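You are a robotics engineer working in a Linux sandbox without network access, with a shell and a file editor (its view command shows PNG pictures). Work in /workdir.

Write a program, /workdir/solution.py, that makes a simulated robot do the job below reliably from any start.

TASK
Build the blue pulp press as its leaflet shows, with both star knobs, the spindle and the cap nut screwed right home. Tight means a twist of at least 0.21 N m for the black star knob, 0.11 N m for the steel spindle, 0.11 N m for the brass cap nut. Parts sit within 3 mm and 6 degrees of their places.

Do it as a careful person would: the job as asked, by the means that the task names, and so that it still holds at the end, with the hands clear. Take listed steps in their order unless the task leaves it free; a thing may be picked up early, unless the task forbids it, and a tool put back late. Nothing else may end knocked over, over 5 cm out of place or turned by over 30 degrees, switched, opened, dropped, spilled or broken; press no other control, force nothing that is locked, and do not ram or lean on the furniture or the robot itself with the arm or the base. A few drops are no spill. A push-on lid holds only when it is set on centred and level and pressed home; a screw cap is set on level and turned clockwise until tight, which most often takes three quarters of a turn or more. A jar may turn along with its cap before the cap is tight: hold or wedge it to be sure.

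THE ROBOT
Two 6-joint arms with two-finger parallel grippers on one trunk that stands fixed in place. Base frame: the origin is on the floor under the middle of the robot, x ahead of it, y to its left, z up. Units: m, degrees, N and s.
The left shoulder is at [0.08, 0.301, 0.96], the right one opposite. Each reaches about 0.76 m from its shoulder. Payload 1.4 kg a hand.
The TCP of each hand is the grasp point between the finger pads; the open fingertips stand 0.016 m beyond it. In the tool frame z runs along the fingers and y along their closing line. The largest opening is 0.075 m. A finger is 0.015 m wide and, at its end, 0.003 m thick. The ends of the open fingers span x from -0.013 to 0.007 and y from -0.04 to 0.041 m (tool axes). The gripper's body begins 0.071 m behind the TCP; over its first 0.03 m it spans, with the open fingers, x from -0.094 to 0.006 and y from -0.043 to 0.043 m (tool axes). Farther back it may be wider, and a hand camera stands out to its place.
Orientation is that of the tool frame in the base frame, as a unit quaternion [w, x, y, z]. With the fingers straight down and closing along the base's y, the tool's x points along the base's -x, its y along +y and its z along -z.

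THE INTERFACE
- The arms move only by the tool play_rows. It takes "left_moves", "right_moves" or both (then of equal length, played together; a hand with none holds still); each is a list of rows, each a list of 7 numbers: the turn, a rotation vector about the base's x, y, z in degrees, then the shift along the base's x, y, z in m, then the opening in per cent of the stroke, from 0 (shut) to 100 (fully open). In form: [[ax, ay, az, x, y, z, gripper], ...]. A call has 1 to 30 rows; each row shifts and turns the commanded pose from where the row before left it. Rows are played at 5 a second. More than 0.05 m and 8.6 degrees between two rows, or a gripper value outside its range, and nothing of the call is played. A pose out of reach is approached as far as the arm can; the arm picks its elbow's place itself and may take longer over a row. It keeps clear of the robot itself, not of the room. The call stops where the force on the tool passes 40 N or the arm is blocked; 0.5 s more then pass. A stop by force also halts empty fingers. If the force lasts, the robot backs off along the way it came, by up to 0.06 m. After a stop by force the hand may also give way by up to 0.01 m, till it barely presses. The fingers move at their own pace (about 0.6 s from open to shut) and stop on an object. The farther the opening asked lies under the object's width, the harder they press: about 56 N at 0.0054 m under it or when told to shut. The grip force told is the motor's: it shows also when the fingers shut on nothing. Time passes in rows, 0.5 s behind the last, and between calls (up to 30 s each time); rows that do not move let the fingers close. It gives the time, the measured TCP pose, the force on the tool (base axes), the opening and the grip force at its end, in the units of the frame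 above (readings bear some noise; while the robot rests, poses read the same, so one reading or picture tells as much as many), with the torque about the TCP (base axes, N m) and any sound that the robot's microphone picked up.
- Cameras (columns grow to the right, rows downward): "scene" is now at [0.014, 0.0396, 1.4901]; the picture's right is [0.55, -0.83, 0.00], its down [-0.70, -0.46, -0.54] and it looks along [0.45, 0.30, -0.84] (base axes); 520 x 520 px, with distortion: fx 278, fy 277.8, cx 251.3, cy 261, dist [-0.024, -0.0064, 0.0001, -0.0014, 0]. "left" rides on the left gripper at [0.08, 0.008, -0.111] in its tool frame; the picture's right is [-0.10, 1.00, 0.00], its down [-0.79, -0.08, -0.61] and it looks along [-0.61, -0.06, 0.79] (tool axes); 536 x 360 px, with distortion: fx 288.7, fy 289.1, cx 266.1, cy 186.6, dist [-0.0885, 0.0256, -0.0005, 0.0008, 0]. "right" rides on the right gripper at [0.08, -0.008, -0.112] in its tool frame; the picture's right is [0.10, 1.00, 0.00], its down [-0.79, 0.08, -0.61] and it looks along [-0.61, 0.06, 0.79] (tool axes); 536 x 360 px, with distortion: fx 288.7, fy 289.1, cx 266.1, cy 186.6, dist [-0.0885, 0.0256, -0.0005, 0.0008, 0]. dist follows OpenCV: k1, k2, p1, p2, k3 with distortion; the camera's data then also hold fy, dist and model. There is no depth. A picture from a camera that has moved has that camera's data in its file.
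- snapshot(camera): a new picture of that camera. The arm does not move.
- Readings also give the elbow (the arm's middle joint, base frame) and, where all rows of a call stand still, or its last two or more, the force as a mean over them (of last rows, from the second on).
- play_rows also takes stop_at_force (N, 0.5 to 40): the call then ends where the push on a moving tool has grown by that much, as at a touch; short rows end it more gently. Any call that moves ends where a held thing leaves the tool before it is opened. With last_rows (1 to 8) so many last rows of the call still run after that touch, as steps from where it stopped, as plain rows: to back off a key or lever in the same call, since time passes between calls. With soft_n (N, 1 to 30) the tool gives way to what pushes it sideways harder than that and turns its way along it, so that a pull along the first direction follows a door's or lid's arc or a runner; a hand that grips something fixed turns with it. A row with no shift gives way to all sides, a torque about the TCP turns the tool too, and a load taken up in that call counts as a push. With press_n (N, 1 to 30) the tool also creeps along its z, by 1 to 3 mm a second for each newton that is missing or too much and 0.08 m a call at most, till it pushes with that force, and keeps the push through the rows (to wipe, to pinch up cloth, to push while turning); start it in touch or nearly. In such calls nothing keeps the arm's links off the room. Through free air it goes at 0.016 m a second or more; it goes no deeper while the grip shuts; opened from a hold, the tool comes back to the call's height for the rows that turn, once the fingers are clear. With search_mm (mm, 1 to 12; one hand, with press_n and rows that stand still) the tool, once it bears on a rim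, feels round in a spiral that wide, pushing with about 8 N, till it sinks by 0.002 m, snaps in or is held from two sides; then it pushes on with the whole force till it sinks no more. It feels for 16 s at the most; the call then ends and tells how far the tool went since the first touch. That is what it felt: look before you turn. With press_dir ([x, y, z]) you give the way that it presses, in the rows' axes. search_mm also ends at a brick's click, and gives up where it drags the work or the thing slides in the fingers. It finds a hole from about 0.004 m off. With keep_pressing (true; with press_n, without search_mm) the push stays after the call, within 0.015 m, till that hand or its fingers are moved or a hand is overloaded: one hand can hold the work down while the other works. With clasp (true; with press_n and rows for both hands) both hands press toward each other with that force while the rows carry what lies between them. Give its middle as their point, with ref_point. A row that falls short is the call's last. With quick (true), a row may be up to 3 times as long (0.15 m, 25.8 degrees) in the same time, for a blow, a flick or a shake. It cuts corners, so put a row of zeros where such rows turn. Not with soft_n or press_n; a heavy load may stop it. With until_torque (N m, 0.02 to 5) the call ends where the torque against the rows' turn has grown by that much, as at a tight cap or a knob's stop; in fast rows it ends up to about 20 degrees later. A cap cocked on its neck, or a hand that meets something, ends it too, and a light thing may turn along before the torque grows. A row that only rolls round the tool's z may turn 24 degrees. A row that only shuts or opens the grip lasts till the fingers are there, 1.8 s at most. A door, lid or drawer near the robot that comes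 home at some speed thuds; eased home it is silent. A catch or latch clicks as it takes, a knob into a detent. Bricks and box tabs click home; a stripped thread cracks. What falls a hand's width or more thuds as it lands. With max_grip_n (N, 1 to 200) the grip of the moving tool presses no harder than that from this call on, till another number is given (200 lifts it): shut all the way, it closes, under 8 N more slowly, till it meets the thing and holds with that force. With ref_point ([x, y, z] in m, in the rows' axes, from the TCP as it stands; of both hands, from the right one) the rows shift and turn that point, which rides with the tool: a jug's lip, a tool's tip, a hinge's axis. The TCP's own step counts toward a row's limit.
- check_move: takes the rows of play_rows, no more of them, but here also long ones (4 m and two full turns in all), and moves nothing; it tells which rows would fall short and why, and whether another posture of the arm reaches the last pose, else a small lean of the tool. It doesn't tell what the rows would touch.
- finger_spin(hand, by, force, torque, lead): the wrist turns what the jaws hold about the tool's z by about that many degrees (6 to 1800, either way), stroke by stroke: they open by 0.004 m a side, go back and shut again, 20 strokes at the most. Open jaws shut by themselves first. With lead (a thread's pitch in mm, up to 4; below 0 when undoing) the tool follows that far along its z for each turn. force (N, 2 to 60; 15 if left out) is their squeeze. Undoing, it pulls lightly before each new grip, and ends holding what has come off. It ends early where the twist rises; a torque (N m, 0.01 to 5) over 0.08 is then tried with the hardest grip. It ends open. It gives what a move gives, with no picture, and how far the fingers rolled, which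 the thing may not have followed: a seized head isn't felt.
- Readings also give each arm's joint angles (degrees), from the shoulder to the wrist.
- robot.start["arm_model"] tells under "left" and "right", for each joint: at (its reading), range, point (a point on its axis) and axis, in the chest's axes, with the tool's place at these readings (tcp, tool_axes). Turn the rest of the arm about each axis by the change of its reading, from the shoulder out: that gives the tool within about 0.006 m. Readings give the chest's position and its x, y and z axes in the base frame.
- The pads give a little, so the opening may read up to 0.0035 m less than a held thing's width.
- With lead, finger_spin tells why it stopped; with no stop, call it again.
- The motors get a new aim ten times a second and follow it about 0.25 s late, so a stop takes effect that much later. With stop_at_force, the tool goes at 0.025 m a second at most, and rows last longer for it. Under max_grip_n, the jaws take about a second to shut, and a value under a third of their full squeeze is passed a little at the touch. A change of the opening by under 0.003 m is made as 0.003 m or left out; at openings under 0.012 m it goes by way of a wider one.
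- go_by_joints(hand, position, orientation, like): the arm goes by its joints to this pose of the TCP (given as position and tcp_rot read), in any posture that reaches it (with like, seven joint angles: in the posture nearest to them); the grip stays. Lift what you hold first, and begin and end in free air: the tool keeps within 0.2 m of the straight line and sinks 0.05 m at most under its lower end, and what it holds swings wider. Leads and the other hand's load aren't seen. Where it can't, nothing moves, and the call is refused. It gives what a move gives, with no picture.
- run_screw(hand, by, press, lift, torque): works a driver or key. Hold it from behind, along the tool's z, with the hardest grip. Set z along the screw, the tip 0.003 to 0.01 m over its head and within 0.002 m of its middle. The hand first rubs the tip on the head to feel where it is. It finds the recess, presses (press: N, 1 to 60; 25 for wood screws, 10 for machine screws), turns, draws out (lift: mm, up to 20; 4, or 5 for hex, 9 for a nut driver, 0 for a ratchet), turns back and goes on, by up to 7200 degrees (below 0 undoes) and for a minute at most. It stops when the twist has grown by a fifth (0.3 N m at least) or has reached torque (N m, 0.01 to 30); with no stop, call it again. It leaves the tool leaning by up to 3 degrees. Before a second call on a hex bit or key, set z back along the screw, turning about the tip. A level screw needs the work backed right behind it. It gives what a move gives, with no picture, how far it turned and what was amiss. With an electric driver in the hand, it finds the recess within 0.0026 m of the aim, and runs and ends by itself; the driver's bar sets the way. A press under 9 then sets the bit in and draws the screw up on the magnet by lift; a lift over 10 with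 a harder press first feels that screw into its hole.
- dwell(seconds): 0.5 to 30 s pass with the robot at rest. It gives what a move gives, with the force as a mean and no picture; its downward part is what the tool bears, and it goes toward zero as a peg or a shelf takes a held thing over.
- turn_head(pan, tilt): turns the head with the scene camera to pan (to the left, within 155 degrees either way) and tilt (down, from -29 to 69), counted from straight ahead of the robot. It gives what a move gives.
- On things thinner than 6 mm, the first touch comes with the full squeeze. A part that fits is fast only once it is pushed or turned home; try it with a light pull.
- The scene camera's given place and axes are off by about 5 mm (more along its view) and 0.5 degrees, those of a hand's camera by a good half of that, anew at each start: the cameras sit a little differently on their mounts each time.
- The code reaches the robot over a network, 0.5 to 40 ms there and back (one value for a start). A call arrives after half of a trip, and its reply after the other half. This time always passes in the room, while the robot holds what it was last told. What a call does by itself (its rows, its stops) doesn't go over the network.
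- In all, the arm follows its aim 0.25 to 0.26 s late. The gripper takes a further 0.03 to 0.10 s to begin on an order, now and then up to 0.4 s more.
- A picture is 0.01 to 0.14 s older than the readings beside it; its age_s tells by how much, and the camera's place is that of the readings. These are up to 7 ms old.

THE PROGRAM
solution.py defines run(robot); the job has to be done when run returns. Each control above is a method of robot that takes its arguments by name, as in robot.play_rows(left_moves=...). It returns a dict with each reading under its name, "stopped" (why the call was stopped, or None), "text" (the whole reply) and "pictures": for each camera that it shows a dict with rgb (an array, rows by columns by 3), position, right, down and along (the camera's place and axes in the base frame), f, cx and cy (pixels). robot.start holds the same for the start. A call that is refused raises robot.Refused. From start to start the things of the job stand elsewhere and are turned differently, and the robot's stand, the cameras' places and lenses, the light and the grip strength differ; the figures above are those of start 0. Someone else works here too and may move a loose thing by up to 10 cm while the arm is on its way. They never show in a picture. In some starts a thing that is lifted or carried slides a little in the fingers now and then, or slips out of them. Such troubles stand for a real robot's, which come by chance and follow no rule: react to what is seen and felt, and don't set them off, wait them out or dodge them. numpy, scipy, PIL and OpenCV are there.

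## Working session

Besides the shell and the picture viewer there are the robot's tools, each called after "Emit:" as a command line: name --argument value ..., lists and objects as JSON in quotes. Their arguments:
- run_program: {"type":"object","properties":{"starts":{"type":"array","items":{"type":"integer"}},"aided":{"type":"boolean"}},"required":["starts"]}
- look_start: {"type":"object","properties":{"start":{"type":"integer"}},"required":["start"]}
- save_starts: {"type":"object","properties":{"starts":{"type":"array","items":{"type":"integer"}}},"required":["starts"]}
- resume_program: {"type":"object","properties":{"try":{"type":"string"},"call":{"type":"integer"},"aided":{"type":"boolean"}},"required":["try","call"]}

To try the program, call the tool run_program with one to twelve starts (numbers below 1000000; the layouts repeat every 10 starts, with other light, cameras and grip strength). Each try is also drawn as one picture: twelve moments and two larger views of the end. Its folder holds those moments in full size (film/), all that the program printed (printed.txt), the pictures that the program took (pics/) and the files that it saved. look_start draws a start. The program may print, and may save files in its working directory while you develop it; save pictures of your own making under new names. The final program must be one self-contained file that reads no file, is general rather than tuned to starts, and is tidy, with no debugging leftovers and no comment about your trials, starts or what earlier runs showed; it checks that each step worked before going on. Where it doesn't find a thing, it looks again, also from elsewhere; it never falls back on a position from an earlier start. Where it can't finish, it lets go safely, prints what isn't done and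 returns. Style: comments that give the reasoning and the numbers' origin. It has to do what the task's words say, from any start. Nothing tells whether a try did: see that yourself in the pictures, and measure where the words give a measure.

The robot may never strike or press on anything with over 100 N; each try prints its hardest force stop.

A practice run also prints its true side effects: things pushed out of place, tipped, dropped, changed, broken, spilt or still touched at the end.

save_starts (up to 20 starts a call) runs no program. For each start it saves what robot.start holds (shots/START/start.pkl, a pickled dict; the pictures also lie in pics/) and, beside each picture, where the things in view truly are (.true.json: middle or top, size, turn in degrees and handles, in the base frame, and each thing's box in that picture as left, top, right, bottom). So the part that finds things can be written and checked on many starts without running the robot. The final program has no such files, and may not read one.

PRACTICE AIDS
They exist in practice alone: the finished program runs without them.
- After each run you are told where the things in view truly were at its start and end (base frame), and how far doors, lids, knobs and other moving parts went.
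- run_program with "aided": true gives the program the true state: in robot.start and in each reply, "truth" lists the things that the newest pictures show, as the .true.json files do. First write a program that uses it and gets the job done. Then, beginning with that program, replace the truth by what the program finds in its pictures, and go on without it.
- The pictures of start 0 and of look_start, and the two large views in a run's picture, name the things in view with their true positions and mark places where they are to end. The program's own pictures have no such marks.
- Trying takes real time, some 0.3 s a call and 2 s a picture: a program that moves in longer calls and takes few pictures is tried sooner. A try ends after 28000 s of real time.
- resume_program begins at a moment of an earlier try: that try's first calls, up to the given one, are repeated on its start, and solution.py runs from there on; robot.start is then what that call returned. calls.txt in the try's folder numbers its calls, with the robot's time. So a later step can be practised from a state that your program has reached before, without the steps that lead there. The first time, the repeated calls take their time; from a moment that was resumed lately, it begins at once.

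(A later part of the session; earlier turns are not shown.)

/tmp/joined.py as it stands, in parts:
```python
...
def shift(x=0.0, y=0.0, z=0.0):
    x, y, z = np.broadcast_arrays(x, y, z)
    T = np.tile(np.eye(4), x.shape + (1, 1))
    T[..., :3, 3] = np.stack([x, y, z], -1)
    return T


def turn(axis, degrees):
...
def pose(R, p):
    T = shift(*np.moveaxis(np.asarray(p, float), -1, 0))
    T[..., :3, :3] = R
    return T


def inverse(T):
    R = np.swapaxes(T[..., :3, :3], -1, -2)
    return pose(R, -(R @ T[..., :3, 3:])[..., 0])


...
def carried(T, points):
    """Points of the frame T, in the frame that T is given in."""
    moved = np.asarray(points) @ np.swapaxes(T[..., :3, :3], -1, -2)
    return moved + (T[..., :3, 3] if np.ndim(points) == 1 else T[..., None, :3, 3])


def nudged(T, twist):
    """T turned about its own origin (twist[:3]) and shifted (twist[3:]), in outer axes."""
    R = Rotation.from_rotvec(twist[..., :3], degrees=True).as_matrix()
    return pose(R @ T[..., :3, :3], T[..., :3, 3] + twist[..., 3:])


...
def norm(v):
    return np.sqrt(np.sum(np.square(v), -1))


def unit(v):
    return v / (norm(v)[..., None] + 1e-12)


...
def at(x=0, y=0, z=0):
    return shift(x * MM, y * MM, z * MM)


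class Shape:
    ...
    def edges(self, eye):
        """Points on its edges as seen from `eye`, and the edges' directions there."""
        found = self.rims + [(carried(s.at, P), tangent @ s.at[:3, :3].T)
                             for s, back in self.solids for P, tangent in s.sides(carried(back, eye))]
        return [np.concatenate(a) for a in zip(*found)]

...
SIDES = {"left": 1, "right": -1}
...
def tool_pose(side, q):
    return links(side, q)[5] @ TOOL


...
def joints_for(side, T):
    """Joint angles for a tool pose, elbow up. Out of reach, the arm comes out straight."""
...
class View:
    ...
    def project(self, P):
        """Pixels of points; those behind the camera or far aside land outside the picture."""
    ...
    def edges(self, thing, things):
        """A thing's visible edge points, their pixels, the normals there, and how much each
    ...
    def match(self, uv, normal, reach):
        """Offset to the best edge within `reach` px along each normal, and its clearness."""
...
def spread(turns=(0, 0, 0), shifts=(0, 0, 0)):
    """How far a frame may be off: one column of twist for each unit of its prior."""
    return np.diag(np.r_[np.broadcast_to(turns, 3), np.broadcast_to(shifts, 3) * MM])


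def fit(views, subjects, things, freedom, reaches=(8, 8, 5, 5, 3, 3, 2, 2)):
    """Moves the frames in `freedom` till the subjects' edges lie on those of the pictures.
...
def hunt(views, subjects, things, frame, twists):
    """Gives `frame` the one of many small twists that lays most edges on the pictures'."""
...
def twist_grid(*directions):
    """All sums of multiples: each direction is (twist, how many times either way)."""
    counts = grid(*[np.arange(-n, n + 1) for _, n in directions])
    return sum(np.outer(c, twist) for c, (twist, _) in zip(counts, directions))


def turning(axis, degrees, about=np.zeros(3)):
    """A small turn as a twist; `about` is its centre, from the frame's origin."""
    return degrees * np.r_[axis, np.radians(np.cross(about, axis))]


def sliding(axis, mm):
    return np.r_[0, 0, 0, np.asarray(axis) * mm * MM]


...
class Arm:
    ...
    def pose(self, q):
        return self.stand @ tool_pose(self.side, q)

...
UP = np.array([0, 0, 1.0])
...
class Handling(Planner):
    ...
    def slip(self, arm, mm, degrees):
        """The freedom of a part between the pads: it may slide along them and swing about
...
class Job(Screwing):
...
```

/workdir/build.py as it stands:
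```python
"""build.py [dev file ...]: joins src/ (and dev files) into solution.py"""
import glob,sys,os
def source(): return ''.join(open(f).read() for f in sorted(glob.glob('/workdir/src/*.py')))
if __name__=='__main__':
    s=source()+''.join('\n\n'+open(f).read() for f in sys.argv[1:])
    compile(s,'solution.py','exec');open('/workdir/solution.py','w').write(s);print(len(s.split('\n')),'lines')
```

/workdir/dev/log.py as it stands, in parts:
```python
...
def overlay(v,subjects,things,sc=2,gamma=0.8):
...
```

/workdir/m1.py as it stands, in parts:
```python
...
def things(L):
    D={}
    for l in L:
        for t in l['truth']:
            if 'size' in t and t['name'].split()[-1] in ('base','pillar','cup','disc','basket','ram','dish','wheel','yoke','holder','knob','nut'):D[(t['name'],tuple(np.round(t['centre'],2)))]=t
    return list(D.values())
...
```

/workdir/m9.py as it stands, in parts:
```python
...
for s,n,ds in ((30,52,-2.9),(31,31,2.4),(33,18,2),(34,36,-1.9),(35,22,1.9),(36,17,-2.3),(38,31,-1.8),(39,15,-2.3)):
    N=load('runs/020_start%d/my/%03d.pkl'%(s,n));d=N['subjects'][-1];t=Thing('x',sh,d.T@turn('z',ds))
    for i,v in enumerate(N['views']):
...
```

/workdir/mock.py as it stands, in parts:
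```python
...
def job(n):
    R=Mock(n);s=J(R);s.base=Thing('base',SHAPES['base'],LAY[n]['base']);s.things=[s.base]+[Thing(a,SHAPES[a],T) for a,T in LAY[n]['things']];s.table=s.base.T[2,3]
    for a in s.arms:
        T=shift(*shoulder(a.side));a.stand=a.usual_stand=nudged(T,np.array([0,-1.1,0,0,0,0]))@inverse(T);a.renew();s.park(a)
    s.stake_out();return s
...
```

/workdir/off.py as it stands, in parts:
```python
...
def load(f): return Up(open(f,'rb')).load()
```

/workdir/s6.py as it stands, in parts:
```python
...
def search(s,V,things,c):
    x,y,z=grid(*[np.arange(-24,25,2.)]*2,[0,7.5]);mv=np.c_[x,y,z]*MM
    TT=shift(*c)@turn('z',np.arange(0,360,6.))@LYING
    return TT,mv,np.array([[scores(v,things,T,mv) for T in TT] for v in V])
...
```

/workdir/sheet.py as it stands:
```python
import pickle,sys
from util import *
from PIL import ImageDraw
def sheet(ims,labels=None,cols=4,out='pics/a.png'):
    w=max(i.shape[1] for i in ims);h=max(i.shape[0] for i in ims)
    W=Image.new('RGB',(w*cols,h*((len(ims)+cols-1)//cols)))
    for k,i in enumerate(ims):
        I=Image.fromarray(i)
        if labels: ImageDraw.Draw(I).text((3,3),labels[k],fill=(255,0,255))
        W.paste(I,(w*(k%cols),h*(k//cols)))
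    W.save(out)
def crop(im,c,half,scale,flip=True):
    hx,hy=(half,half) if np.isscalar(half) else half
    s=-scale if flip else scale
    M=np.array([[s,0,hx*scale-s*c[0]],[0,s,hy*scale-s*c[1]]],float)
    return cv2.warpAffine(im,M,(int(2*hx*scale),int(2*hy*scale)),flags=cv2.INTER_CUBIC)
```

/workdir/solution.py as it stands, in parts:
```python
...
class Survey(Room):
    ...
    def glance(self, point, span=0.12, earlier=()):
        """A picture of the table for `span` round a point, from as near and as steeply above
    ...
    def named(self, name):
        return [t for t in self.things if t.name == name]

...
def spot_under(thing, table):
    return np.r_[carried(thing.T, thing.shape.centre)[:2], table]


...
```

```bash
cd /workdir && cat > a5.py <<'E'
"""a5.py run a b: commanded pose (integrated) against the reading"""
from off import *
d=load('runs/%s/calls.pkl'%sys.argv[1]);st=pickle.load(open('shots/%d/start.pkl'%(int(sys.argv[1].split('start')[1])%10),'rb'))
def P(r,k):
    w,x,y,z=r[k+'_tcp_rot'];return pose(Rotation.from_quat([x,y,z,w]).as_matrix(),r[k+'_position'])
M=d['moves'];a,b=map(int,sys.argv[2:4]);cmd={}
for i,(n,k,r) in enumerate(d['calls']):
    for nm,side in SIDES.items():
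        rows=k.get(nm+'_moves')
        if not rows: continue
        T=P(r,nm);q=joints_for(side,T)
        if nm not in cmd:
            cmd[nm]=None
        if cmd[nm] is not None:
            for row in rows: cmd[nm]=nudged(cmd[nm],np.array(row[:6]))
        m=[x for x in M if x['arm']==nm and np.abs(x['read']-q).max()<1e-6]
        if m: cmd[nm]=tool_pose(side,m[0]['aim'])
        if a<=i<b and cmd[nm] is not None: print(i,nm[0],len(rows),'q',q.round(1),'lag',(joints_for(side,cmd[nm])-q).round(1),'F',r[nm+'_ft_force'],'p',np.round(r[nm+'_position'],3))
E
python3 a5.py 020_start30 83 126 | cut -c1-190
```

```text
83 l 13 q [-63.5  -5.2 146.6  28.1 111.7  66.9] lag [ 7.1 -1.2  1.2  4.2  4.2 12.5] F [1.9, 2.3, 0.1] p [0.14 0.51 0.83]
85 l 9 q [-63.8   3.3 149.3  19.5 112.4  66.4] lag [ 8.   0.3  1.   3.9  3.7 12.4] F [-0.8, 1.1, 2.1] p [0.13 0.51 0.79]
87 l 3 q [-65.7   2.8 149.   18.7 109.5  63.8] lag [ 6.3 -1.7 -0.4  3.   2.5  9.2] F [1.6, -1.1, -2.8] p [0.14 0.51 0.79]
88 l 3 q [-63.1   1.6 149.5  18.7 109.   67.9] lag [ 7.2 -1.4  0.8  4.5  2.  11.4] F [0.4, 3.4, -1.5] p [0.15 0.51 0.8 ]
89 l 3 q [-62.1   1.2 150.   19.2 108.6  70.5] lag [ 7.8 -1.4  0.7  5.2  1.9 11.7] F [0.2, 3.5, -1.2] p [0.15 0.5  0.79]
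90 l 3 q [-60.9   1.3 150.4  16.6 108.7  71.6] lag [ 7.9 -0.3  0.8  3.5  3.  11.8] F [-1.8, 0.9, 2.5] p [0.16 0.51 0.79]
91 l 3 q [-60.    1.1 150.8  15.5 108.7  72.4] lag [ 7.8 -1.5  0.9  3.6  4.2 11.5] F [0.4, 3.8, -1.0] p [0.17 0.51 0.79]
92 l 1 q [-64.9   1.2 150.6  14.  107.8  66.4] lag [ 6.4 -0.3 -0.4  2.4  2.4  7.6] F [-0.8, -3.3, 1.1] p [0.15 0.52 0.8 ]
93 l 12 q [-62.8   8.6 148.8  12.5 112.1  67.7] lag [ 7.2  0.5 -0.6  4.1  4.  11.3] F [-2.6, -2.7, 1.6] p [0.15 0.52 0.78]
94 l 3 q [-65.4   8.4 148.8  12.5 109.3  63.3] lag [ 6.2 -1.6  1.5  3.4  2.3  8.9] F [1.9, 1.4, -2.1] p [0.14 0.52 0.78]
95 l 3 q [-64.6   8.2 149.6  13.8 108.4  65.1] lag [ 7.7 -1.8  1.6  4.2  2.  11.6] F [-0.1, 3.0, -2.6] p [0.14 0.51 0.77]
96 l 3 q [-62.5   7.5 150.3  14.8 108.   69.3] lag [ 7.9 -1.4  1.3  4.3  1.9 12. ] F [0.4, 3.6, -2.6] p [0.15 0.5  0.77]
97 l 3 q [-61.5   8.1 150.3  12.9 107.4  70.7] lag [ 7.5  0.2 -0.6  3.   2.1 11.5] F [-3.2, -0.8, 1.1] p [0.16 0.5  0.77]
98 l 3 q [-61.3   7.7 150.5  12.  107.4  71.3] lag [ 7.6 -1.5  0.9  3.3  3.1 11.3] F [0.8, 3.5, -1.0] p [0.16 0.51 0.77]
99 l 4 q [-61.    7.3 150.7  12.3 108.   63.2] lag [ 7.5 -1.5  1.1  4.4  3.9  9.6] F [0.9, 2.3, -1.6] p [0.16 0.5  0.77]
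100 l 1 q [-65.8   7.4 149.7  11.9 107.3  57.1] lag [ 6.3 -0.5  0.4  1.5  2.2  7.5] F [-0.3, -2.9, 1.8] p [0.14 0.51 0.78]
101 l 1 q [-66.1   7.4 149.4  11.2 106.5  55.6] lag [ 6.6 -0.6  0.6  2.2  2.9  9.1] F [-0.3, -3.4, -0.1] p [0.14 0.52 0.78]
102 l 1 q [-66.    7.4 149.4  11.2 106.7  55.6] lag [ 6.5 -0.6  0.6  2.2  2.8  9.1] F [-0.3, -3.5, 0.1] p [0.14 0.52 0.78]
103 l 12 q [-69.8   0.  142.6  21.6 105.1  49.4] lag [ 6.1 -3.2  0.5  3.6  3.1  8.8] F [-0.1, 0.4, -3.5] p [0.14 0.54 0.82]
104 l 19 q [-51.3  24.2 102.3  70.3  98.1   2.6] lag [ 4.8 -0.8  1.3 -0.4 -0.1  5.8] F [-4.0, -3.0, 0.2] p [0.2  0.51 0.89]
106 l 11 q [-51.7  28.9 116.4  58.4 105.4 -35.5] lag [ 4.8 -1.4  3.  -2.  -0.2  5.4] F [-0.3, 0.1, 2.7] p [0.14 0.51 0.83]
108 l 9 q [-51.5  32.8 117.8  52.7 105.2 -35.5] lag [ 4.7 -1.2  3.5 -2.6 -2.   7.1] F [-0.5, 0.2, 2.5] p [0.14 0.51 0.8 ]
110 l 3 q [-51.8  33.2 113.8  54.  105.1 -35.6] lag [ 3.7 -1.5  2.3 -0.9 -1.8  5.8] F [-1.8, -0.8, 0.8] p [0.15 0.53 0.81]
111 l 3 q [-51.3  35.1 114.1  55.5 103.1 -31.8] lag [ 4.6 -1.6  2.9 -1.2 -1.9  7. ] F [-1.9, -0.8, 1.3] p [0.15 0.51 0.8 ]
112 l 3 q [-50.3  35.3 114.1  56.7 102.5 -30.1] lag [ 4.8 -1.3  3.4 -0.8 -2.2  7.1] F [-1.0, 0.6, 0.6] p [0.15 0.5  0.8 ]
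113 l 3 q [-50.   35.3 114.8  56.7 103.4 -29.5] lag [ 5.  -1.2  3.4 -1.3 -0.1  7.2] F [0.0, 1.2, 1.4] p [0.15 0.5  0.8 ]
114 l 3 q [-49.1  35.2 115.3  56.3 103.5 -33.2] lag [ 4.6 -1.9  3.2 -2.3 -0.6  5.2] F [1.0, 0.8, 1.0] p [0.15 0.5  0.8 ]
115 l 1 q [-51.4  35.5 113.3  57.1 104.4 -36.2] lag [ 3.8 -1.4  2.2 -0.5 -0.1  4.5] F [-0.8, -2.9, 0.5] p [0.14 0.51 0.81]
116 l 13 q [-51.9  36.5 118.8  50.  104.9 -35.8] lag [ 4.8 -1.2  3.4 -4.9 -2.1  7.4] F [-0.8, -0.1, 4.0] p [0.13 0.5  0.78]
117 l 3 q [-52.2  37.4 114.4  50.3 104.7 -36. ] lag [ 3.7 -1.   2.6 -2.8 -1.7  5.9] F [-1.7, -2.6, 3.1] p [0.15 0.52 0.78]
118 l 3 q [-51.9  38.8 114.   52.8 102.9 -32.1] lag [ 4.7 -0.9  3.1 -2.5 -2.1  7.2] F [-1.8, -0.8, 4.5] p [0.15 0.51 0.78]
119 l 3 q [-51.2  39.9 114.3  52.9 101.5 -30.2] lag [ 5.1 -0.9  3.3 -1.9 -2.   7.4] F [0.2, 1.1, 3.4] p [0.15 0.5  0.78]
120 l 3 q [-50.3  40.6 112.   52.9 102.2 -29.1] lag [ 4.9 -1.   2.5 -3.   0.1  6.9] F [-2.3, -1.3, 3.3] p [0.16 0.51 0.78]
121 l 3 q [-50.3  41.5 112.1  54.2 103.2 -29. ] lag [ 5.  -0.9  2.5 -1.3 -0.2  7.2] F [-2.4, -1.1, 1.1] p [0.15 0.5  0.78]
122 l 3 q [-49.7  42.  112.   54.3 104.1 -27.9] lag [ 5.  -0.8  3.1 -1.5 -0.1  6.9] F [-0.1, 0.8, 2.5] p [0.15 0.5  0.78]
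123 l 1 q [-51.9  41.9 109.9  55.6 105.1 -30.6] lag [ 3.8 -1.1  2.3 -1.3 -0.2  4.2] F [-1.2, -3.2, 1.2] p [0.15 0.52 0.78]
124 l 1 q [-52.1  42.1 109.6  57.5 105.9 -31.6] lag [ 4.  -1.2  2.6 -3.1 -1.   5.2] F [-1.6, -2.2, 2.4] p [0.14 0.52 0.79]
125 l 1 q [-52.1  42.1 109.6  57.2 105.9 -31.6] lag [ 4.  -1.2  2.6 -2.8 -0.9  5.2] F [-0.5, -1.5, 1.8] p [0.14 0.52 0.79]
```

```bash
cd /workdir && python3 a5.py 020_start30 0 83 | grep " l " | cut -c1-170 | awk 'NR<12 || NR%4==0'; python3 a5.py 020_start30 126 330 | grep " l " | cut -c1-170 | awk 'NR%7==0'
```

```text
0 l 12 q [  0.2 -35.5 100.   80.2  89.2  -0.2] lag [ 0.5 -0.3  1.  -1.  -0.1  1. ] F [0.3, 2.2, 3.4] p [0.23 0.3  1.11]
3 l 18 q [-25.7  18.9  86.   68.5  78.8 -81.5] lag [-0.5  0.9 -1.  -0.6 -1.  -1.2] F [-4.5, -2.4, -1.7] p [0.4  0.47 0.96]
5 l 30 q [ 64.4 -42.  133.7  79.2 123.7  82.2] lag [ 0.4 -0.6  0.8  0.7  1.3  0.6] F [2.0, -0.2, 2.0] p [0.16 0.21 0.97]
7 l 15 q [  1.4   4.9 102.9  78.2 108.2  66.4] lag [-0.5  0.9 -1.3 -0.4 -0.9 -0.8] F [-5.1, -0.6, -2.0] p [0.31 0.31 0.96]
9 l 27 q [-82.  -37.2 134.7  66.3  50.2 -75.4] lag [-0.7 -0.3  0.8 -0.6 -1.3 -1.4] F [1.7, 1.0, 2.2] p [0.16 0.45 0.97]
11 l 17 q [-25.9 -38.6 136.2  56.7  84.2 -11.6] lag [10.6 -1.1  1.4 -2.7  7.4 13.4] F [0.8, 2.4, 2.1] p [0.22 0.37 0.96]
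13 l 15 q [-26.7  19.2  91.3  81.4  77.2  10. ] lag [ 4.8  0.6 -1.5 -0.4  0.2  8.4] F [-5.6, -1.1, -2.5] p [0.32 0.38 0.96]
15 l 11 q [-12.1 -36.4 101.   80.8  81.4 -13. ] lag [13.1 -0.   1.7 -3.5  8.8 12.1] F [-0.3, 1.9, 1.9] p [0.22 0.32 1.11]
29 l 16 q [-47.1 -12.3 121.9  76.6 100.8 -16.9] lag [ 6.5 -1.4  1.8  0.1  1.5 10.3] F [1.1, -0.4, 1.8] p [0.13 0.44 0.96]
31 l 15 q [-52.1  29.2  74.   72.1 107.8 -81.6] lag [ 3.  -1.4  2.3 -2.4  0.1  4.1] F [-4.4, -4.7, -1.7] p [0.24 0.68 0.97]
33 l 8 q [-36.8  24.2  74.   81.7 105.2 -55.2] lag [ 3.9 -3.2  2.8 -1.  -0.7  6.9] F [5.0, 4.2, 1.2] p [0.3  0.57 1.  ]
34 l 24 q [15.4 25.6 76.7 74.7 89.2 62.9] lag [ 3.2  5.8 -7.5  3.3  1.3  6.3] F [2.5, -0.2, 1.8] p [0.41 0.16 0.96]
42 l 19 q [-31.7  38.4  54.6  75.6  95.2 -20.8] lag [ 2.7 -0.4  2.1 -2.3  2.8  4.4] F [-5.9, -4.2, -2.6] p [0.42 0.56 0.97]
49 l 19 q [-77.9   4.7 103.4  79.   80.   50.6] lag [ 4.1 -4.5  3.7  0.1  0.6  8.1] F [1.4, 3.4, 1.1] p [0.17 0.52 0.98]
56 l 13 q [-13.   40.8  52.5  73.7  93.5 -91.6] lag [ 1.7  3.  -4.5 -0.  -1.8  3.9] F [-7.9, -2.9, -3.1] p [0.53 0.46 0.97]
64 l 19 q [-11.3  34.4  63.7  76.2  97.5  41.6] lag [ 3.8  4.1 -6.2  3.4  3.3  7. ] F [-7.7, -1.2, -1.3] p [0.47 0.37 0.96]
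72 l 9 q [-92.9 -11.8 107.8  76.3  80.5  43.1] lag [ 4.1 -5.2  3.5  2.1  1.5  6. ] F [0.4, 3.4, 2.5] p [0.11 0.52 1.02]
78 l 20 q [-11.8  40.6  54.   76.6  90.6  -5.3] lag [ 3.3  2.5 -3.3 -0.9  3.   6.4] F [-3.5, 0.1, -0.1] p [0.48 0.4  0.96]
135 l 3 q [-52.3  28.7 121.6  47.8 100.4 -34. ] lag [ 5.1 -1.6  2.4 -1.   0.   7.8] F [-2.7, -1.2, 0.2] p [0.15 0.5  0.8 ]
142 l 3 q [-52.8  34.8 119.6  46.5 100.  -37.3] lag [ 4.9 -1.3  3.4 -1.8 -0.   5.6] F [-0.6, -0.4, 2.5] p [0.15 0.51 0.78]
149 l 9 q [-61.3  21.4 111.8  67.6  95.9 -54.1] lag [ 3.3 -5.1  4.7 -1.4 -2.1  5.3] F [3.0, 2.4, -1.0] p [0.12 0.53 0.87]
159 l 3 q [-50.1  27.1 123.9  43.4 103.5 -51. ] lag [ 5.  -2.5  3.5 -1.  -0.5  5.6] F [1.0, 1.7, -0.5] p [0.15 0.52 0.8 ]
166 l 3 q [-53.2  32.5 122.2  41.  102.7 -45.8] lag [ 3.7 -1.5  3.3 -1.4 -0.6  7. ] F [-0.7, -1.5, 0.8] p [0.14 0.52 0.77]
174 l 10 q [-68.2   0.1 141.7  27.5 109.9  69.8] lag [ 7.  -1.7  1.4  3.3  4.2 11. ] F [1.0, 2.5, -1.0] p [0.14 0.54 0.83]
183 l 1 q [-70.2   5.1 145.1  13.9 106.7  60.2] lag [ 5.3 -1.   0.5  1.4  2.2  6.9] F [-0.2, -2.7, 0.7] p [0.14 0.55 0.8 ]
190 l 3 q [-67.8  11.  145.6  14.3 106.9  71. ] lag [ 6.6 -1.3  0.1  4.2  3.8 10.4] F [-1.5, -1.4, -0.7] p [0.15 0.53 0.77]
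197 l 18 q [-63.4  21.3 114.8  55.5 104.  -28.2] lag [ 4.5 -2.2  2.8 -0.9  1.   5.4] F [-1.2, -1.9, -0.6] p [0.12 0.55 0.85]
207 l 3 q [-48.1  32.7 117.2  48.  107.  -47.6] lag [ 4.4 -1.3  2.9 -0.8 -0.4  4.9] F [1.1, 0.9, 0.7] p [0.16 0.53 0.8 ]
214 l 3 q [-49.1  37.4 116.8  44.9 105.9 -48. ] lag [ 4.6 -1.3  3.2 -0.9 -0.3  4.9] F [0.6, 1.6, 1.3] p [0.16 0.53 0.77]
222 l 21 q [-71.7   2.8 138.3  30.5 100.7  67.4] lag [ 6.7 -2.7  2.   2.5  4.  10.3] F [1.3, 4.2, -0.4] p [0.15 0.54 0.83]
231 l 1 q [-73.1   8.1 141.1  20.9  99.1  66.7] lag [ 5.2 -1.4  0.6  1.2  1.7  6.3] F [-0.5, -3.3, -0.1] p [0.15 0.54 0.8 ]
238 l 3 q [-71.   12.8 142.6  16.4  97.5  60.3] lag [ 6.7 -1.6  0.7  2.5  4.   7.9] F [-1.7, -0.8, -1.0] p [0.16 0.53 0.78]
247 l 3 q [-56.9   5.2 143.5  23.4 113.2  77.2] lag [ 0.1  0.2 -0.8 -0.2  0.3  0. ] F [-1.7, -1.9, -0.3] p [0.17 0.52 0.8 ]
254 l 3 q [-56.5  11.8 145.5  16.3 114.4  78.4] lag [ 0.4  0.6 -0.3  0.   0.4  0.9] F [-1.2, -0.7, 2.6] p [0.17 0.52 0.77]
261 l 12 q [-56.3   0.8 140.5  30.8 114.4  79.2] lag [ 0.4 -1.  -1.1  0.7  0.4  1.1] F [-1.2, -0.2, -2.7] p [0.17 0.52 0.83]
273 l 3 q [  0.3  10.8 140.6   7.8 105.9  43. ] lag [ 0.1 -1.2 -0.2 -0.3  0.5  0.4] F [2.6, -0.2, -2.2] p [0.35 0.32 0.8 ]
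282 l 3 q [ -0.2  13.2 140.6   7.1 106.3  43.3] lag [ 0.2 -0.7 -0.3 -0.1  0.4  0.6] F [0.3, 1.1, -1.1] p [0.35 0.32 0.78]
289 l 12 q [  0.6   5.3 136.9  17.9 106.5  43.5] lag [ 0.6 -1.1 -1.1  0.6  0.4  0.3] F [-0.8, 2.3, -3.1] p [0.35 0.32 0.83]
302 l 1 q [-49.4  23.5 128.9  40.6  83.7  28.2] lag [ 0.3 -0.6 -0.3 -0.   0.2  0.4] F [-0.7, -0.5, -0.5] p [0.22 0.43 0.79]
309 l 11 q [-49.9  19.9 126.3  47.   82.5  27.9] lag [ 0.4 -1.6 -1.   1.5  0.1  1. ] F [-1.1, 1.1, -4.6] p [0.22 0.43 0.82]
321 l 3 q [-24.3  41.8  86.3  61.8  77.5  46.6] lag [-0.5  1.  -0.5  0.6 -0.1 -0.7] F [-2.4, -0.9, 0.5] p [0.41 0.39 0.83]
```

```bash
cd /workdir && cat > a6.py <<'E'
import re,sys,glob,numpy as np
for f in sorted(glob.glob('runs/%s*/dev.txt'%sys.argv[1])):
    last=None;name=None;out=[]
    for l in open(f):
        m=re.match(r'\[\d+\] plan (\w+)',l)
        if m:name=m[1];last=None
        m=re.search(r'#(\d+).* inhand \[(.*)\] (\S+)',l)
        if m:
            v=np.array([*map(float,m[2].split()),float(m[3])])
            if last is not None and (np.abs(v-last)[:3].max()>2.2 or abs(v-last)[3]>3.5): out.append('%s#%s%s'%(name,m[1],(v-last).round(1).tolist()))
            last=v
        if 'left the tool' in l and l.startswith('   !'): out.append('OUT:%s'%name)
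    print(f[5:-8],' '.join(out[:14]).replace(', ',','))
E
python3 a6.py 020; grep -n -B12 -A6 "left the tool" runs/020_start35/dev.txt | cut -c1-190 | head -40
```

```text
020_start30 OUT:cup OUT:knob OUT:knob OUT:knob OUT:knob OUT:knob
020_start31 
020_start32 basket#33[-1.5,0.2,3.4,5.8] ram#41[0.6,0.0,-2.3,0.2] knob#155[0.6,-0.2,-0.6,-6.1] OUT:knob
020_start33 ram#35[0.5,-0.3,-2.4,0.2] knob#94[0.8,0.8,-2.2,4.9]
020_start34 knob#79[1.6,0.0,1.4,-3.9] OUT:knob
020_start35 ram#41[0.5,-0.3,-2.3,0.3] OUT:knob knob#70[-1.9,-0.1,2.0,-4.5] knob#71[-2.4,0.0,2.2,-4.6] knob#72[-4.2,-0.4,-2.2,-4.4] knob#73[4.6,0.1,0.5,-4.3] knob#74[-3.8,0.2,-3.0,-2.7] knob#75[1.9,-0.3,2.2,-4.3] knob#76[0.7,0.6,-2.7,-4.5] knob#77[-2.1,0.2,3.0,0.2] knob#78[1.7,0.0,-3.8,-4.9] knob#80[-3.9,-0.2,-1.3,4.1]
020_start36 pillar#59[1.9,0.1,-2.9,-2.3]
020_start37 ram#38[0.7,0.0,-3.5,0.5]
020_start38 dish#23[2.0,0.0,3.7,-2.6] basket#42[-0.8,0.0,-2.5,1.6] OUT:knob
020_start39 
201-[469] seat [ 0.  -0.9  0.1  1.4  0.1  0.4]
202-[474] sight #66 0.81 0.76
203-[474] set yoke [-0.36  0.03 -0.11] 0.12 0.17 0.76
204-   truth [([0.51, -0.021, 0.893], -90.0, 0)]
205-== checkpoint yoke 474 t 821.3 wall 1343 cpu 123 MB 391
206-[474] plan knob 0.90 1 45 22.50 150.00 True
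207-[479] eye #67 0.52
208-[481] eye #68 0.71
209-   trim [[-1.6,-1.0,0.6]] rot [-0.5 -0.4 -0. ]
210-   trim [[-0.2,-0.5,-3.0 -0.5,-0.7,-2.8 -0.8,-0.3,-2.1 1.3,0.3,1.6 1.1,0.2,1.1]] rot [-0.5 -0.3  0.5]
211-[489] grip [ 0.5  0.3 -0.5 -1.  -0.2 -0.6] 0.0319
212-[491] hold #69 0.77 inhand [-1.5 -0.1  7.9] 45.90
213:   ! play_rows stopped in row 7 (right hand): the held thing left the tool; the commanded pose is now the measured one ['heard: thud'] None [([-0.03, -0.07, -0.08], [0.8, 1.1, -2.3])]
214:[492] mishap the right arm stopped in row 7 (right hand): the held thing left the tool; the commanded pose is now the measured one
215-[493] hold #70 0.0507 inhand [-3.4 -0.2  9.9] 41.40
216-[493] mishap the knob is not seen in the hand
217-[494] hold #71 0.0723 inhand [-5.8 -0.2 12.1] 36.80
218-[494] mishap the knob is not seen in the hand
219-[495] hold #72 0.0271 inhand [-10.   -0.6   9.9] 32.40
220-[495] mishap the knob is not seen in the hand
```

```bash
cd /workdir && cat > a7.py <<'E'
"""errors of the held part in 'sight' notes against the truth, with and without a hunt in depth"""
from off import *
def err(N,t):
    base=N['things'][0];T=N['truth'];b=[x for x in T if x['name'].endswith('base')]
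    c=[x for x in T if x['name'].endswith(t.name)]
    if not b or not c:return None
    b=b[0];TB=shift(*b['centre'][:2],.74)@turn('z',b['yaw']+0.)@at(y=29.5)
    mine=carried(TB@inverse(base.T)@t.T,t.shape.centre);e=[mine-np.array(x['centre']) for x in c];return min(e,key=norm)*1e3
def redo(N,mode):
    V=N['views'];t=N['subjects'][-1];press=N['subjects'][:-1];arms=N['arms'];arm=[a for a in arms if a.held is t][0];hand=t.parent
    s=Job.__new__(Job)
    if mode:
        ray=unit(t.T[:3,3]-V[0].eye)
        hunt(V[1:],[t],N['things'],hand,twist_grid((sliding(ray,.5),16),(sliding(V[1].camera.T[:3,1],.7),2)))
    arm.hand=hand
    free={v.camera.parent:spread(.2,1.5) for v in V};free[t]=s.slip(arm,1.5,2)
    f=fit(V,press+[t],N['things'],free,(3,3,2,2) if mode else (6,6,4,4,3,3,2,2))[0];return f[t]
if __name__=='__main__':
  for d in sys.argv[2:]:
    for f in sorted(glob.glob('runs/%s/my/[0-9]*.pkl'%d))[:130]:
        N=load(f)
        if N['kind']!='sight' or len(N['views'])<2:continue
        t=N['subjects'][-1]
        if t.name not in sys.argv[1].split(',') or not any(a.held is t for a in N['arms']):continue
        e=err(N,t)
        if e is None:continue
        f0=redo(N,0);e0=err(N,t);f1=redo(N,1);e1=err(N,t)
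        print(d[-2:],f[-7:-4],t.name,e0.round(1),'%.2f'%f0,'->',e1.round(1),'%.2f'%f1,'   BAD' if norm(e1[:2])>1.6 else '')
E
python3 a7.py pillar 020_start31 020_start36 020_start39 | awk 'NR%2==0' | head -70
```

```text
31 058 pillar [5.5 0.4 1. ] 0.66 -> [-0.  -0.6  2.6] 0.81 
31 060 pillar [5.1 1.  0.3] 0.64 -> [-0.3  0.1  3.4] 0.78 
31 062 pillar [ 6.   1.3 -0. ] 0.69 -> [0.7 0.3 3.5] 0.84 
31 064 pillar [ 6.4  0.2 -0.5] 0.64 -> [ 1.2 -0.6 -0.2] 0.85 
31 066 pillar [6.8 1.  0. ] 0.66 -> [ 1.7  0.3 -0.1] 0.84    BAD
31 072 pillar [ 2.1 -1.2  0.8] 0.72 -> [ 1.7 -0.8  0.7] 0.75    BAD
31 074 pillar [ 2.2 -1.5  0. ] 0.73 -> [ 2.2 -1.5  0. ] 0.74    BAD
31 076 pillar [ 2.4 -0.8 -0.1] 0.75 -> [ 2.4 -0.7 -0.1] 0.74    BAD
31 078 pillar [ 2.6 -0.9  0.4] 0.73 -> [ 2.5 -0.9  0.4] 0.74    BAD
31 080 pillar [ 2.4 -0.9  0.7] 0.73 -> [ 2.4 -0.9  0.8] 0.73    BAD
31 086 pillar [ 0.8 -0.6 -0.3] 0.74 -> [ 0.8 -0.7 -0.2] 0.74 
31 092 pillar [ 6.  -0.9  0.9] 0.68 -> [ 0.9 -0.1  0.8] 0.78 
31 094 pillar [ 6.6 -1.   0.5] 0.74 -> [ 1.7 -0.2  0.6] 0.87    BAD
31 096 pillar [ 6.1 -0.8  0.1] 0.72 -> [ 1.2 -0.1  0.3] 0.87 
31 098 pillar [ 6.5 -1.1  0.3] 0.69 -> [ 1.5 -0.3  0.4] 0.81 
31 100 pillar [ 6.7 -1.6 -0.1] 0.70 -> [ 1.8 -0.6  1.9] 0.77    BAD
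31 102 pillar [ 7.  -1.6  1. ] 0.70 -> [ 2.  -0.7  1. ] 0.84    BAD
31 108 pillar [ 0.7  0.5 -0.2] 0.90 -> [ 0.7  0.5 -0.2] 0.90 
36 042 pillar [0.3 0.1 1.3] 0.89 -> [0.4 0.  1.2] 0.89 
36 048 pillar [ 4.7 -2.2 -0.5] 0.66 -> [0.6 0.2 0.3] 0.80 
36 050 pillar [ 5.2 -2.5 -0.3] 0.66 -> [ 1.1 -0.   1.7] 0.79 
36 052 pillar [ 5.1 -2.9 -0. ] 0.62 -> [ 1.  -0.5  0.8] 0.79 
36 054 pillar [ 4.3 -2.  -0.6] 0.65 -> [0.2 0.4 1.9] 0.79 
36 060 pillar [ 6.  -2.8  0.7] 0.64 -> [1.4 0.1 6. ] 0.63 
36 062 pillar [ 6.  -2.3 -0.5] 0.67 -> [1.6 0.2 3.8] 0.66    BAD
36 064 pillar [ 5.7 -2.8  1.4] 0.67 -> [-0.4  0.5  8.1] 0.72 
36 066 pillar [ 6.2 -2.5 -1.4] 0.67 -> [ 2.  -0.1  1.4] 0.70    BAD
36 068 pillar [ 5.9 -2.6 -0.9] 0.66 -> [-0.1  0.8  3.8] 0.75 
36 074 pillar [1.  0.6 1.5] 0.69 -> [1.  0.6 1.5] 0.69 
36 076 pillar [1.  0.4 2.5] 0.67 -> [1.1 0.3 2.4] 0.68 
39 038 pillar [-0.2  0.5  0.9] 0.85 -> [-0.3  0.5  0.9] 0.85 
39 040 pillar [ 0.  -0.1  0.7] 0.84 -> [ 0.  -0.1  0.7] 0.84 
39 046 pillar [ 3.8 -0.2 -0.2] 0.76 -> [-0.3  0.3  3. ] 0.83 
39 048 pillar [ 4.2 -0.6  0. ] 0.74 -> [ 0.2 -0.1  4.3] 0.81 
39 050 pillar [ 4.2 -0.8 -0.1] 0.74 -> [ 0.2 -0.3  2.2] 0.76 
39 052 pillar [ 3.8 -0.8 -0.2] 0.79 -> [-0.1 -0.4  3. ] 0.81 
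39 054 pillar [ 4.3 -0.4 -0.2] 0.77 -> [0.1 0.  2.7] 0.84 
39 060 pillar [ 3.5 -0.2  0.1] 0.73 -> [0.1 0.2 0.2] 0.87 
39 062 pillar [ 3.9 -0.7 -0.6] 0.74 -> [ 0.4 -0.3 -0.6] 0.83 
```

```bash
cd /workdir && cat > a8.py <<'E'
from a7 import *
import copy as cp
def redo(N,mode):
    V=N['views'];t=N['subjects'][-1];press=N['subjects'][:-1];arms=N['arms'];arm=[a for a in arms if a.held is t][0];hand=t.parent
    s=Job.__new__(Job);ray=unit(t.T[:3,3]-V[0].eye);flat=unit(ray*[1,1,0]);arm.hand=hand;R=(6,6,4,4,3,3,2,2)
    if mode in(1,2,3): hunt(V[1:],[t],N['things'],hand,twist_grid((sliding(flat,.6),12),(sliding(UP,.8),5)))
    if mode==4: hunt(V[1:],[t],N['things'],hand,twist_grid((sliding(flat,.6),12)))
    if mode==5: hunt(V[1:],[t],N['things'],hand,twist_grid((sliding(flat,.6),12),(sliding(UP,.8),4),(turning(hand.T[:3,1],1.),3)))
    if mode==2:R=(3,3,2,2)
    if mode in(3,4,5):R=(4,4,3,3,2,2)
    free={v.camera.parent:spread(.2,1.5) for v in V};free[t]=s.slip(arm,1.5,2)
    f=fit(V,press+[t],N['things'],free,R)[0];return f[t]
E={}
for d in sorted(glob.glob('runs/020_*')):
    k=0
    for f in sorted(glob.glob(d+'/my/[0-9]*.pkl'))[:115]:
        N=load(f)
        if N['kind']!='sight' or len(N['views'])<2:continue
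        t=N['subjects'][-1]
        if not any(a.held is t for a in N['arms']) or err(N,t) is None:continue
        k+=1
        if k%3:continue
        fr=[t]+[v.camera.parent for v in N['views']];keep=[x.local.copy() for x in fr]
        for m in range(6):
            for x,l in zip(fr,keep):x.local=l.copy()
            f0=redo(N,m);E.setdefault((t.name,m),[]).append(np.r_[err(N,t),f0])
for (n,m),e in E.items():
    e=np.array(e);h=norm(e[:,:2]);print(n,m,len(e),'h med %.1f max %.1f n>2.2 %d | z med %.1f max %.1f | f %.2f'%(np.median(h),h.max(),(h>2.2).sum(),np.median(abs(e[:,2])),abs(e[:,2]).max(),e[:,3].mean()))
E
time python3 a8.py
```

```text
dish 0 22 h med 1.0 max 2.6 n>2.2 1 | z med 0.3 max 1.2 | f 0.74
dish 1 22 h med 1.0 max 7.1 n>2.2 3 | z med 0.3 max 1.2 | f 0.74
dish 2 22 h med 1.0 max 6.9 n>2.2 3 | z med 0.3 max 1.2 | f 0.74
dish 3 22 h med 1.0 max 7.0 n>2.2 3 | z med 0.3 max 1.2 | f 0.74
dish 4 22 h med 1.0 max 7.0 n>2.2 3 | z med 0.3 max 1.2 | f 0.74
dish 5 22 h med 1.0 max 5.7 n>2.2 3 | z med 0.3 max 1.2 | f 0.74
disc 0 11 h med 0.5 max 0.9 n>2.2 0 | z med 0.4 max 0.8 | f 0.80
disc 1 11 h med 0.5 max 0.9 n>2.2 0 | z med 0.4 max 0.8 | f 0.80
disc 2 11 h med 0.5 max 0.9 n>2.2 0 | z med 0.4 max 0.8 | f 0.80
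disc 3 11 h med 0.5 max 0.9 n>2.2 0 | z med 0.4 max 0.8 | f 0.80
disc 4 11 h med 0.5 max 0.9 n>2.2 0 | z med 0.4 max 0.8 | f 0.80
disc 5 11 h med 0.5 max 0.9 n>2.2 0 | z med 0.4 max 0.8 | f 0.80
basket 0 8 h med 0.6 max 4.3 n>2.2 1 | z med 0.3 max 6.4 | f 0.64
basket 1 8 h med 0.6 max 4.4 n>2.2 1 | z med 0.3 max 6.4 | f 0.65
basket 2 8 h med 0.6 max 4.4 n>2.2 1 | z med 0.3 max 6.4 | f 0.65
basket 3 8 h med 0.6 max 4.4 n>2.2 1 | z med 0.3 max 6.4 | f 0.65
basket 4 8 h med 0.6 max 4.4 n>2.2 1 | z med 0.3 max 6.4 | f 0.65
basket 5 8 h med 0.6 max 2.0 n>2.2 0 | z med 0.3 max 6.5 | f 0.65
ram 0 10 h med 0.8 max 1.4 n>2.2 0 | z med 1.0 max 1.7 | f 0.67
ram 1 10 h med 0.8 max 1.3 n>2.2 0 | z med 1.0 max 1.7 | f 0.67
ram 2 10 h med 0.8 max 1.4 n>2.2 0 | z med 1.0 max 1.7 | f 0.67
ram 3 10 h med 0.8 max 1.3 n>2.2 0 | z med 1.0 max 1.7 | f 0.67
ram 4 10 h med 0.8 max 1.3 n>2.2 0 | z med 1.0 max 1.7 | f 0.67
ram 5 10 h med 0.8 max 1.3 n>2.2 0 | z med 1.0 max 1.9 | f 0.69
pillar 0 41 h med 3.3 max 7.1 n>2.2 30 | z med 0.6 max 2.0 | f 0.71
pillar 1 41 h med 1.2 max 4.1 n>2.2 8 | z med 0.6 max 2.0 | f 0.79
pillar 2 41 h med 1.1 max 4.1 n>2.2 5 | z med 0.6 max 2.0 | f 0.79
pillar 3 41 h med 1.1 max 4.1 n>2.2 6 | z med 0.5 max 2.0 | f 0.79
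pillar 4 41 h med 1.1 max 4.1 n>2.2 7 | z med 0.6 max 2.0 | f 0.79
pillar 5 41 h med 1.0 max 4.1 n>2.2 3 | z med 0.4 max 1.4 | f 0.80
yoke 0 14 h med 0.9 max 1.6 n>2.2 0 | z med 0.7 max 1.7 | f 0.68
yoke 1 14 h med 0.9 max 1.7 n>2.2 0 | z med 0.7 max 1.7 | f 0.68
yoke 2 14 h med 0.9 max 1.7 n>2.2 0 | z med 0.7 max 1.7 | f 0.68
yoke 3 14 h med 0.9 max 1.7 n>2.2 0 | z med 0.7 max 1.7 | f 0.68
yoke 4 14 h med 0.9 max 1.7 n>2.2 0 | z med 0.7 max 1.7 | f 0.68
yoke 5 14 h med 0.9 max 1.7 n>2.2 0 | z med 0.7 max 1.7 | f 0.68
knob 0 15 h med 0.9 max 1.9 n>2.2 0 | z med 0.2 max 1.1 | f 0.71
knob 1 15 h med 1.0 max 1.9 n>2.2 0 | z med 0.2 max 1.1 | f 0.72
knob 2 15 h med 1.0 max 1.9 n>2.2 0 | z med 0.2 max 1.1 | f 0.72
knob 3 15 h med 0.9 max 1.9 n>2.2 0 | z med 0.2 max 1.1 | f 0.72
knob 4 15 h med 0.9 max 1.9 n>2.2 0 | z med 0.2 max 1.1 | f 0.72
knob 5 15 h med 1.0 max 2.1 n>2.2 0 | z med 0.4 max 1.3 | f 0.72
cup 0 1 h med 0.3 max 0.3 n>2.2 0 | z med 0.4 max 0.4 | f 0.88
cup 1 1 h med 0.3 max 0.3 n>2.2 0 | z med 0.4 max 0.4 | f 0.88
cup 2 1 h med 0.3 max 0.3 n>2.2 0 | z med 0.4 max 0.4 | f 0.88
cup 3 1 h med 0.3 max 0.3 n>2.2 0 | z med 0.4 max 0.4 | f 0.88
cup 4 1 h med 0.3 max 0.3 n>2.2 0 | z med 0.4 max 0.4 | f 0.88
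cup 5 1 h med 0.1 max 0.1 n>2.2 0 | z med 0.8 max 0.8 | f 0.86
real	5m9.942s
user	5m14.684s
sys	0m1.364s
```

```bash
cd /workdir && cat > a9.py <<'E'
from mock import *
import solution as S
for fl in (176,75,40,10):
    S.ROD_TOP=fl;o=[]
    for n in range(10):
        s=job(n);sp=s.named('spindle')[0];s.things.remove(sp);s.surveyed=False;p=spot_under(sp,s.table);s.place_view=lambda v:v;V=[]
        for k in range(2):
            v=s.glance(p,.05,V);V.append(v);d=v.eye-p;o.append('%.2f/%d'%(norm(d),np.degrees(np.arccos(d[2]/norm(d)))))
    print(fl,' '.join(o))
E
python3 a9.py
```

```text
176 0.41/31 0.41/33 0.39/26 0.38/36 0.42/50 0.45/47 0.40/24 0.38/21 0.38/36 0.47/44 0.38/36 0.47/44 0.42/42 0.45/40 0.38/36 0.47/44 0.38/36 0.42/44 0.39/27 0.38/33
75 0.30/26 0.25/23 0.27/34 0.28/32 0.35/48 0.32/51 0.25/26 0.28/34 0.25/42 0.28/34 0.25/42 0.28/34 0.29/52 0.31/56 0.25/42 0.28/33 0.25/42 0.27/45 0.30/26 0.29/25
40 0.24/38 0.25/38 0.24/31 0.20/56 0.25/63 0.34/55 0.23/30 0.24/37 0.23/47 0.20/56 0.23/47 0.20/56 0.22/52 0.25/50 0.25/42 0.28/33 0.23/47 0.24/45 0.25/27 0.25/27
10 0.21/40 0.19/51 0.19/32 0.18/52 0.22/69 0.32/51 0.23/30 0.21/41 0.21/42 0.18/52 0.21/42 0.18/52 0.17/63 0.21/48 0.23/35 0.21/46 0.23/47 0.24/45 0.19/31 0.22/49
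```

```bash
cd /workdir && cat > b1.py <<'E'
from spd import *
ims=[];lab=[]
for st,n in ((32,4),(33,1),(33,2),(33,4),(34,2),(34,4),(35,2),(36,1),(37,7),(38,2),(38,3),(38,5),(39,2),(39,3),(31,3)):
    N=load('runs/020_start%d/my/%03d.pkl'%(st,n));t=N['subjects'][-1];v=N['views'][-1];c=carried(t.T,t.shape.centre)
    im=overlay(v,[],N['things'],2,.8);P,uv,_,_=v.edges(t,[t])
    for p in ((uv+.5)*2).astype(int):im[p[1],p[0]]=(255,0,0)
    cc=(v.project(c)+.5)*2;ims.append(cv2.getRectSubPix(im,(280,280),tuple(map(float,cc))));lab.append('%d#%d'%(st,n))
sheet(ims,lab,5)
E
python3 b1.py
```

```text
(no output)
```

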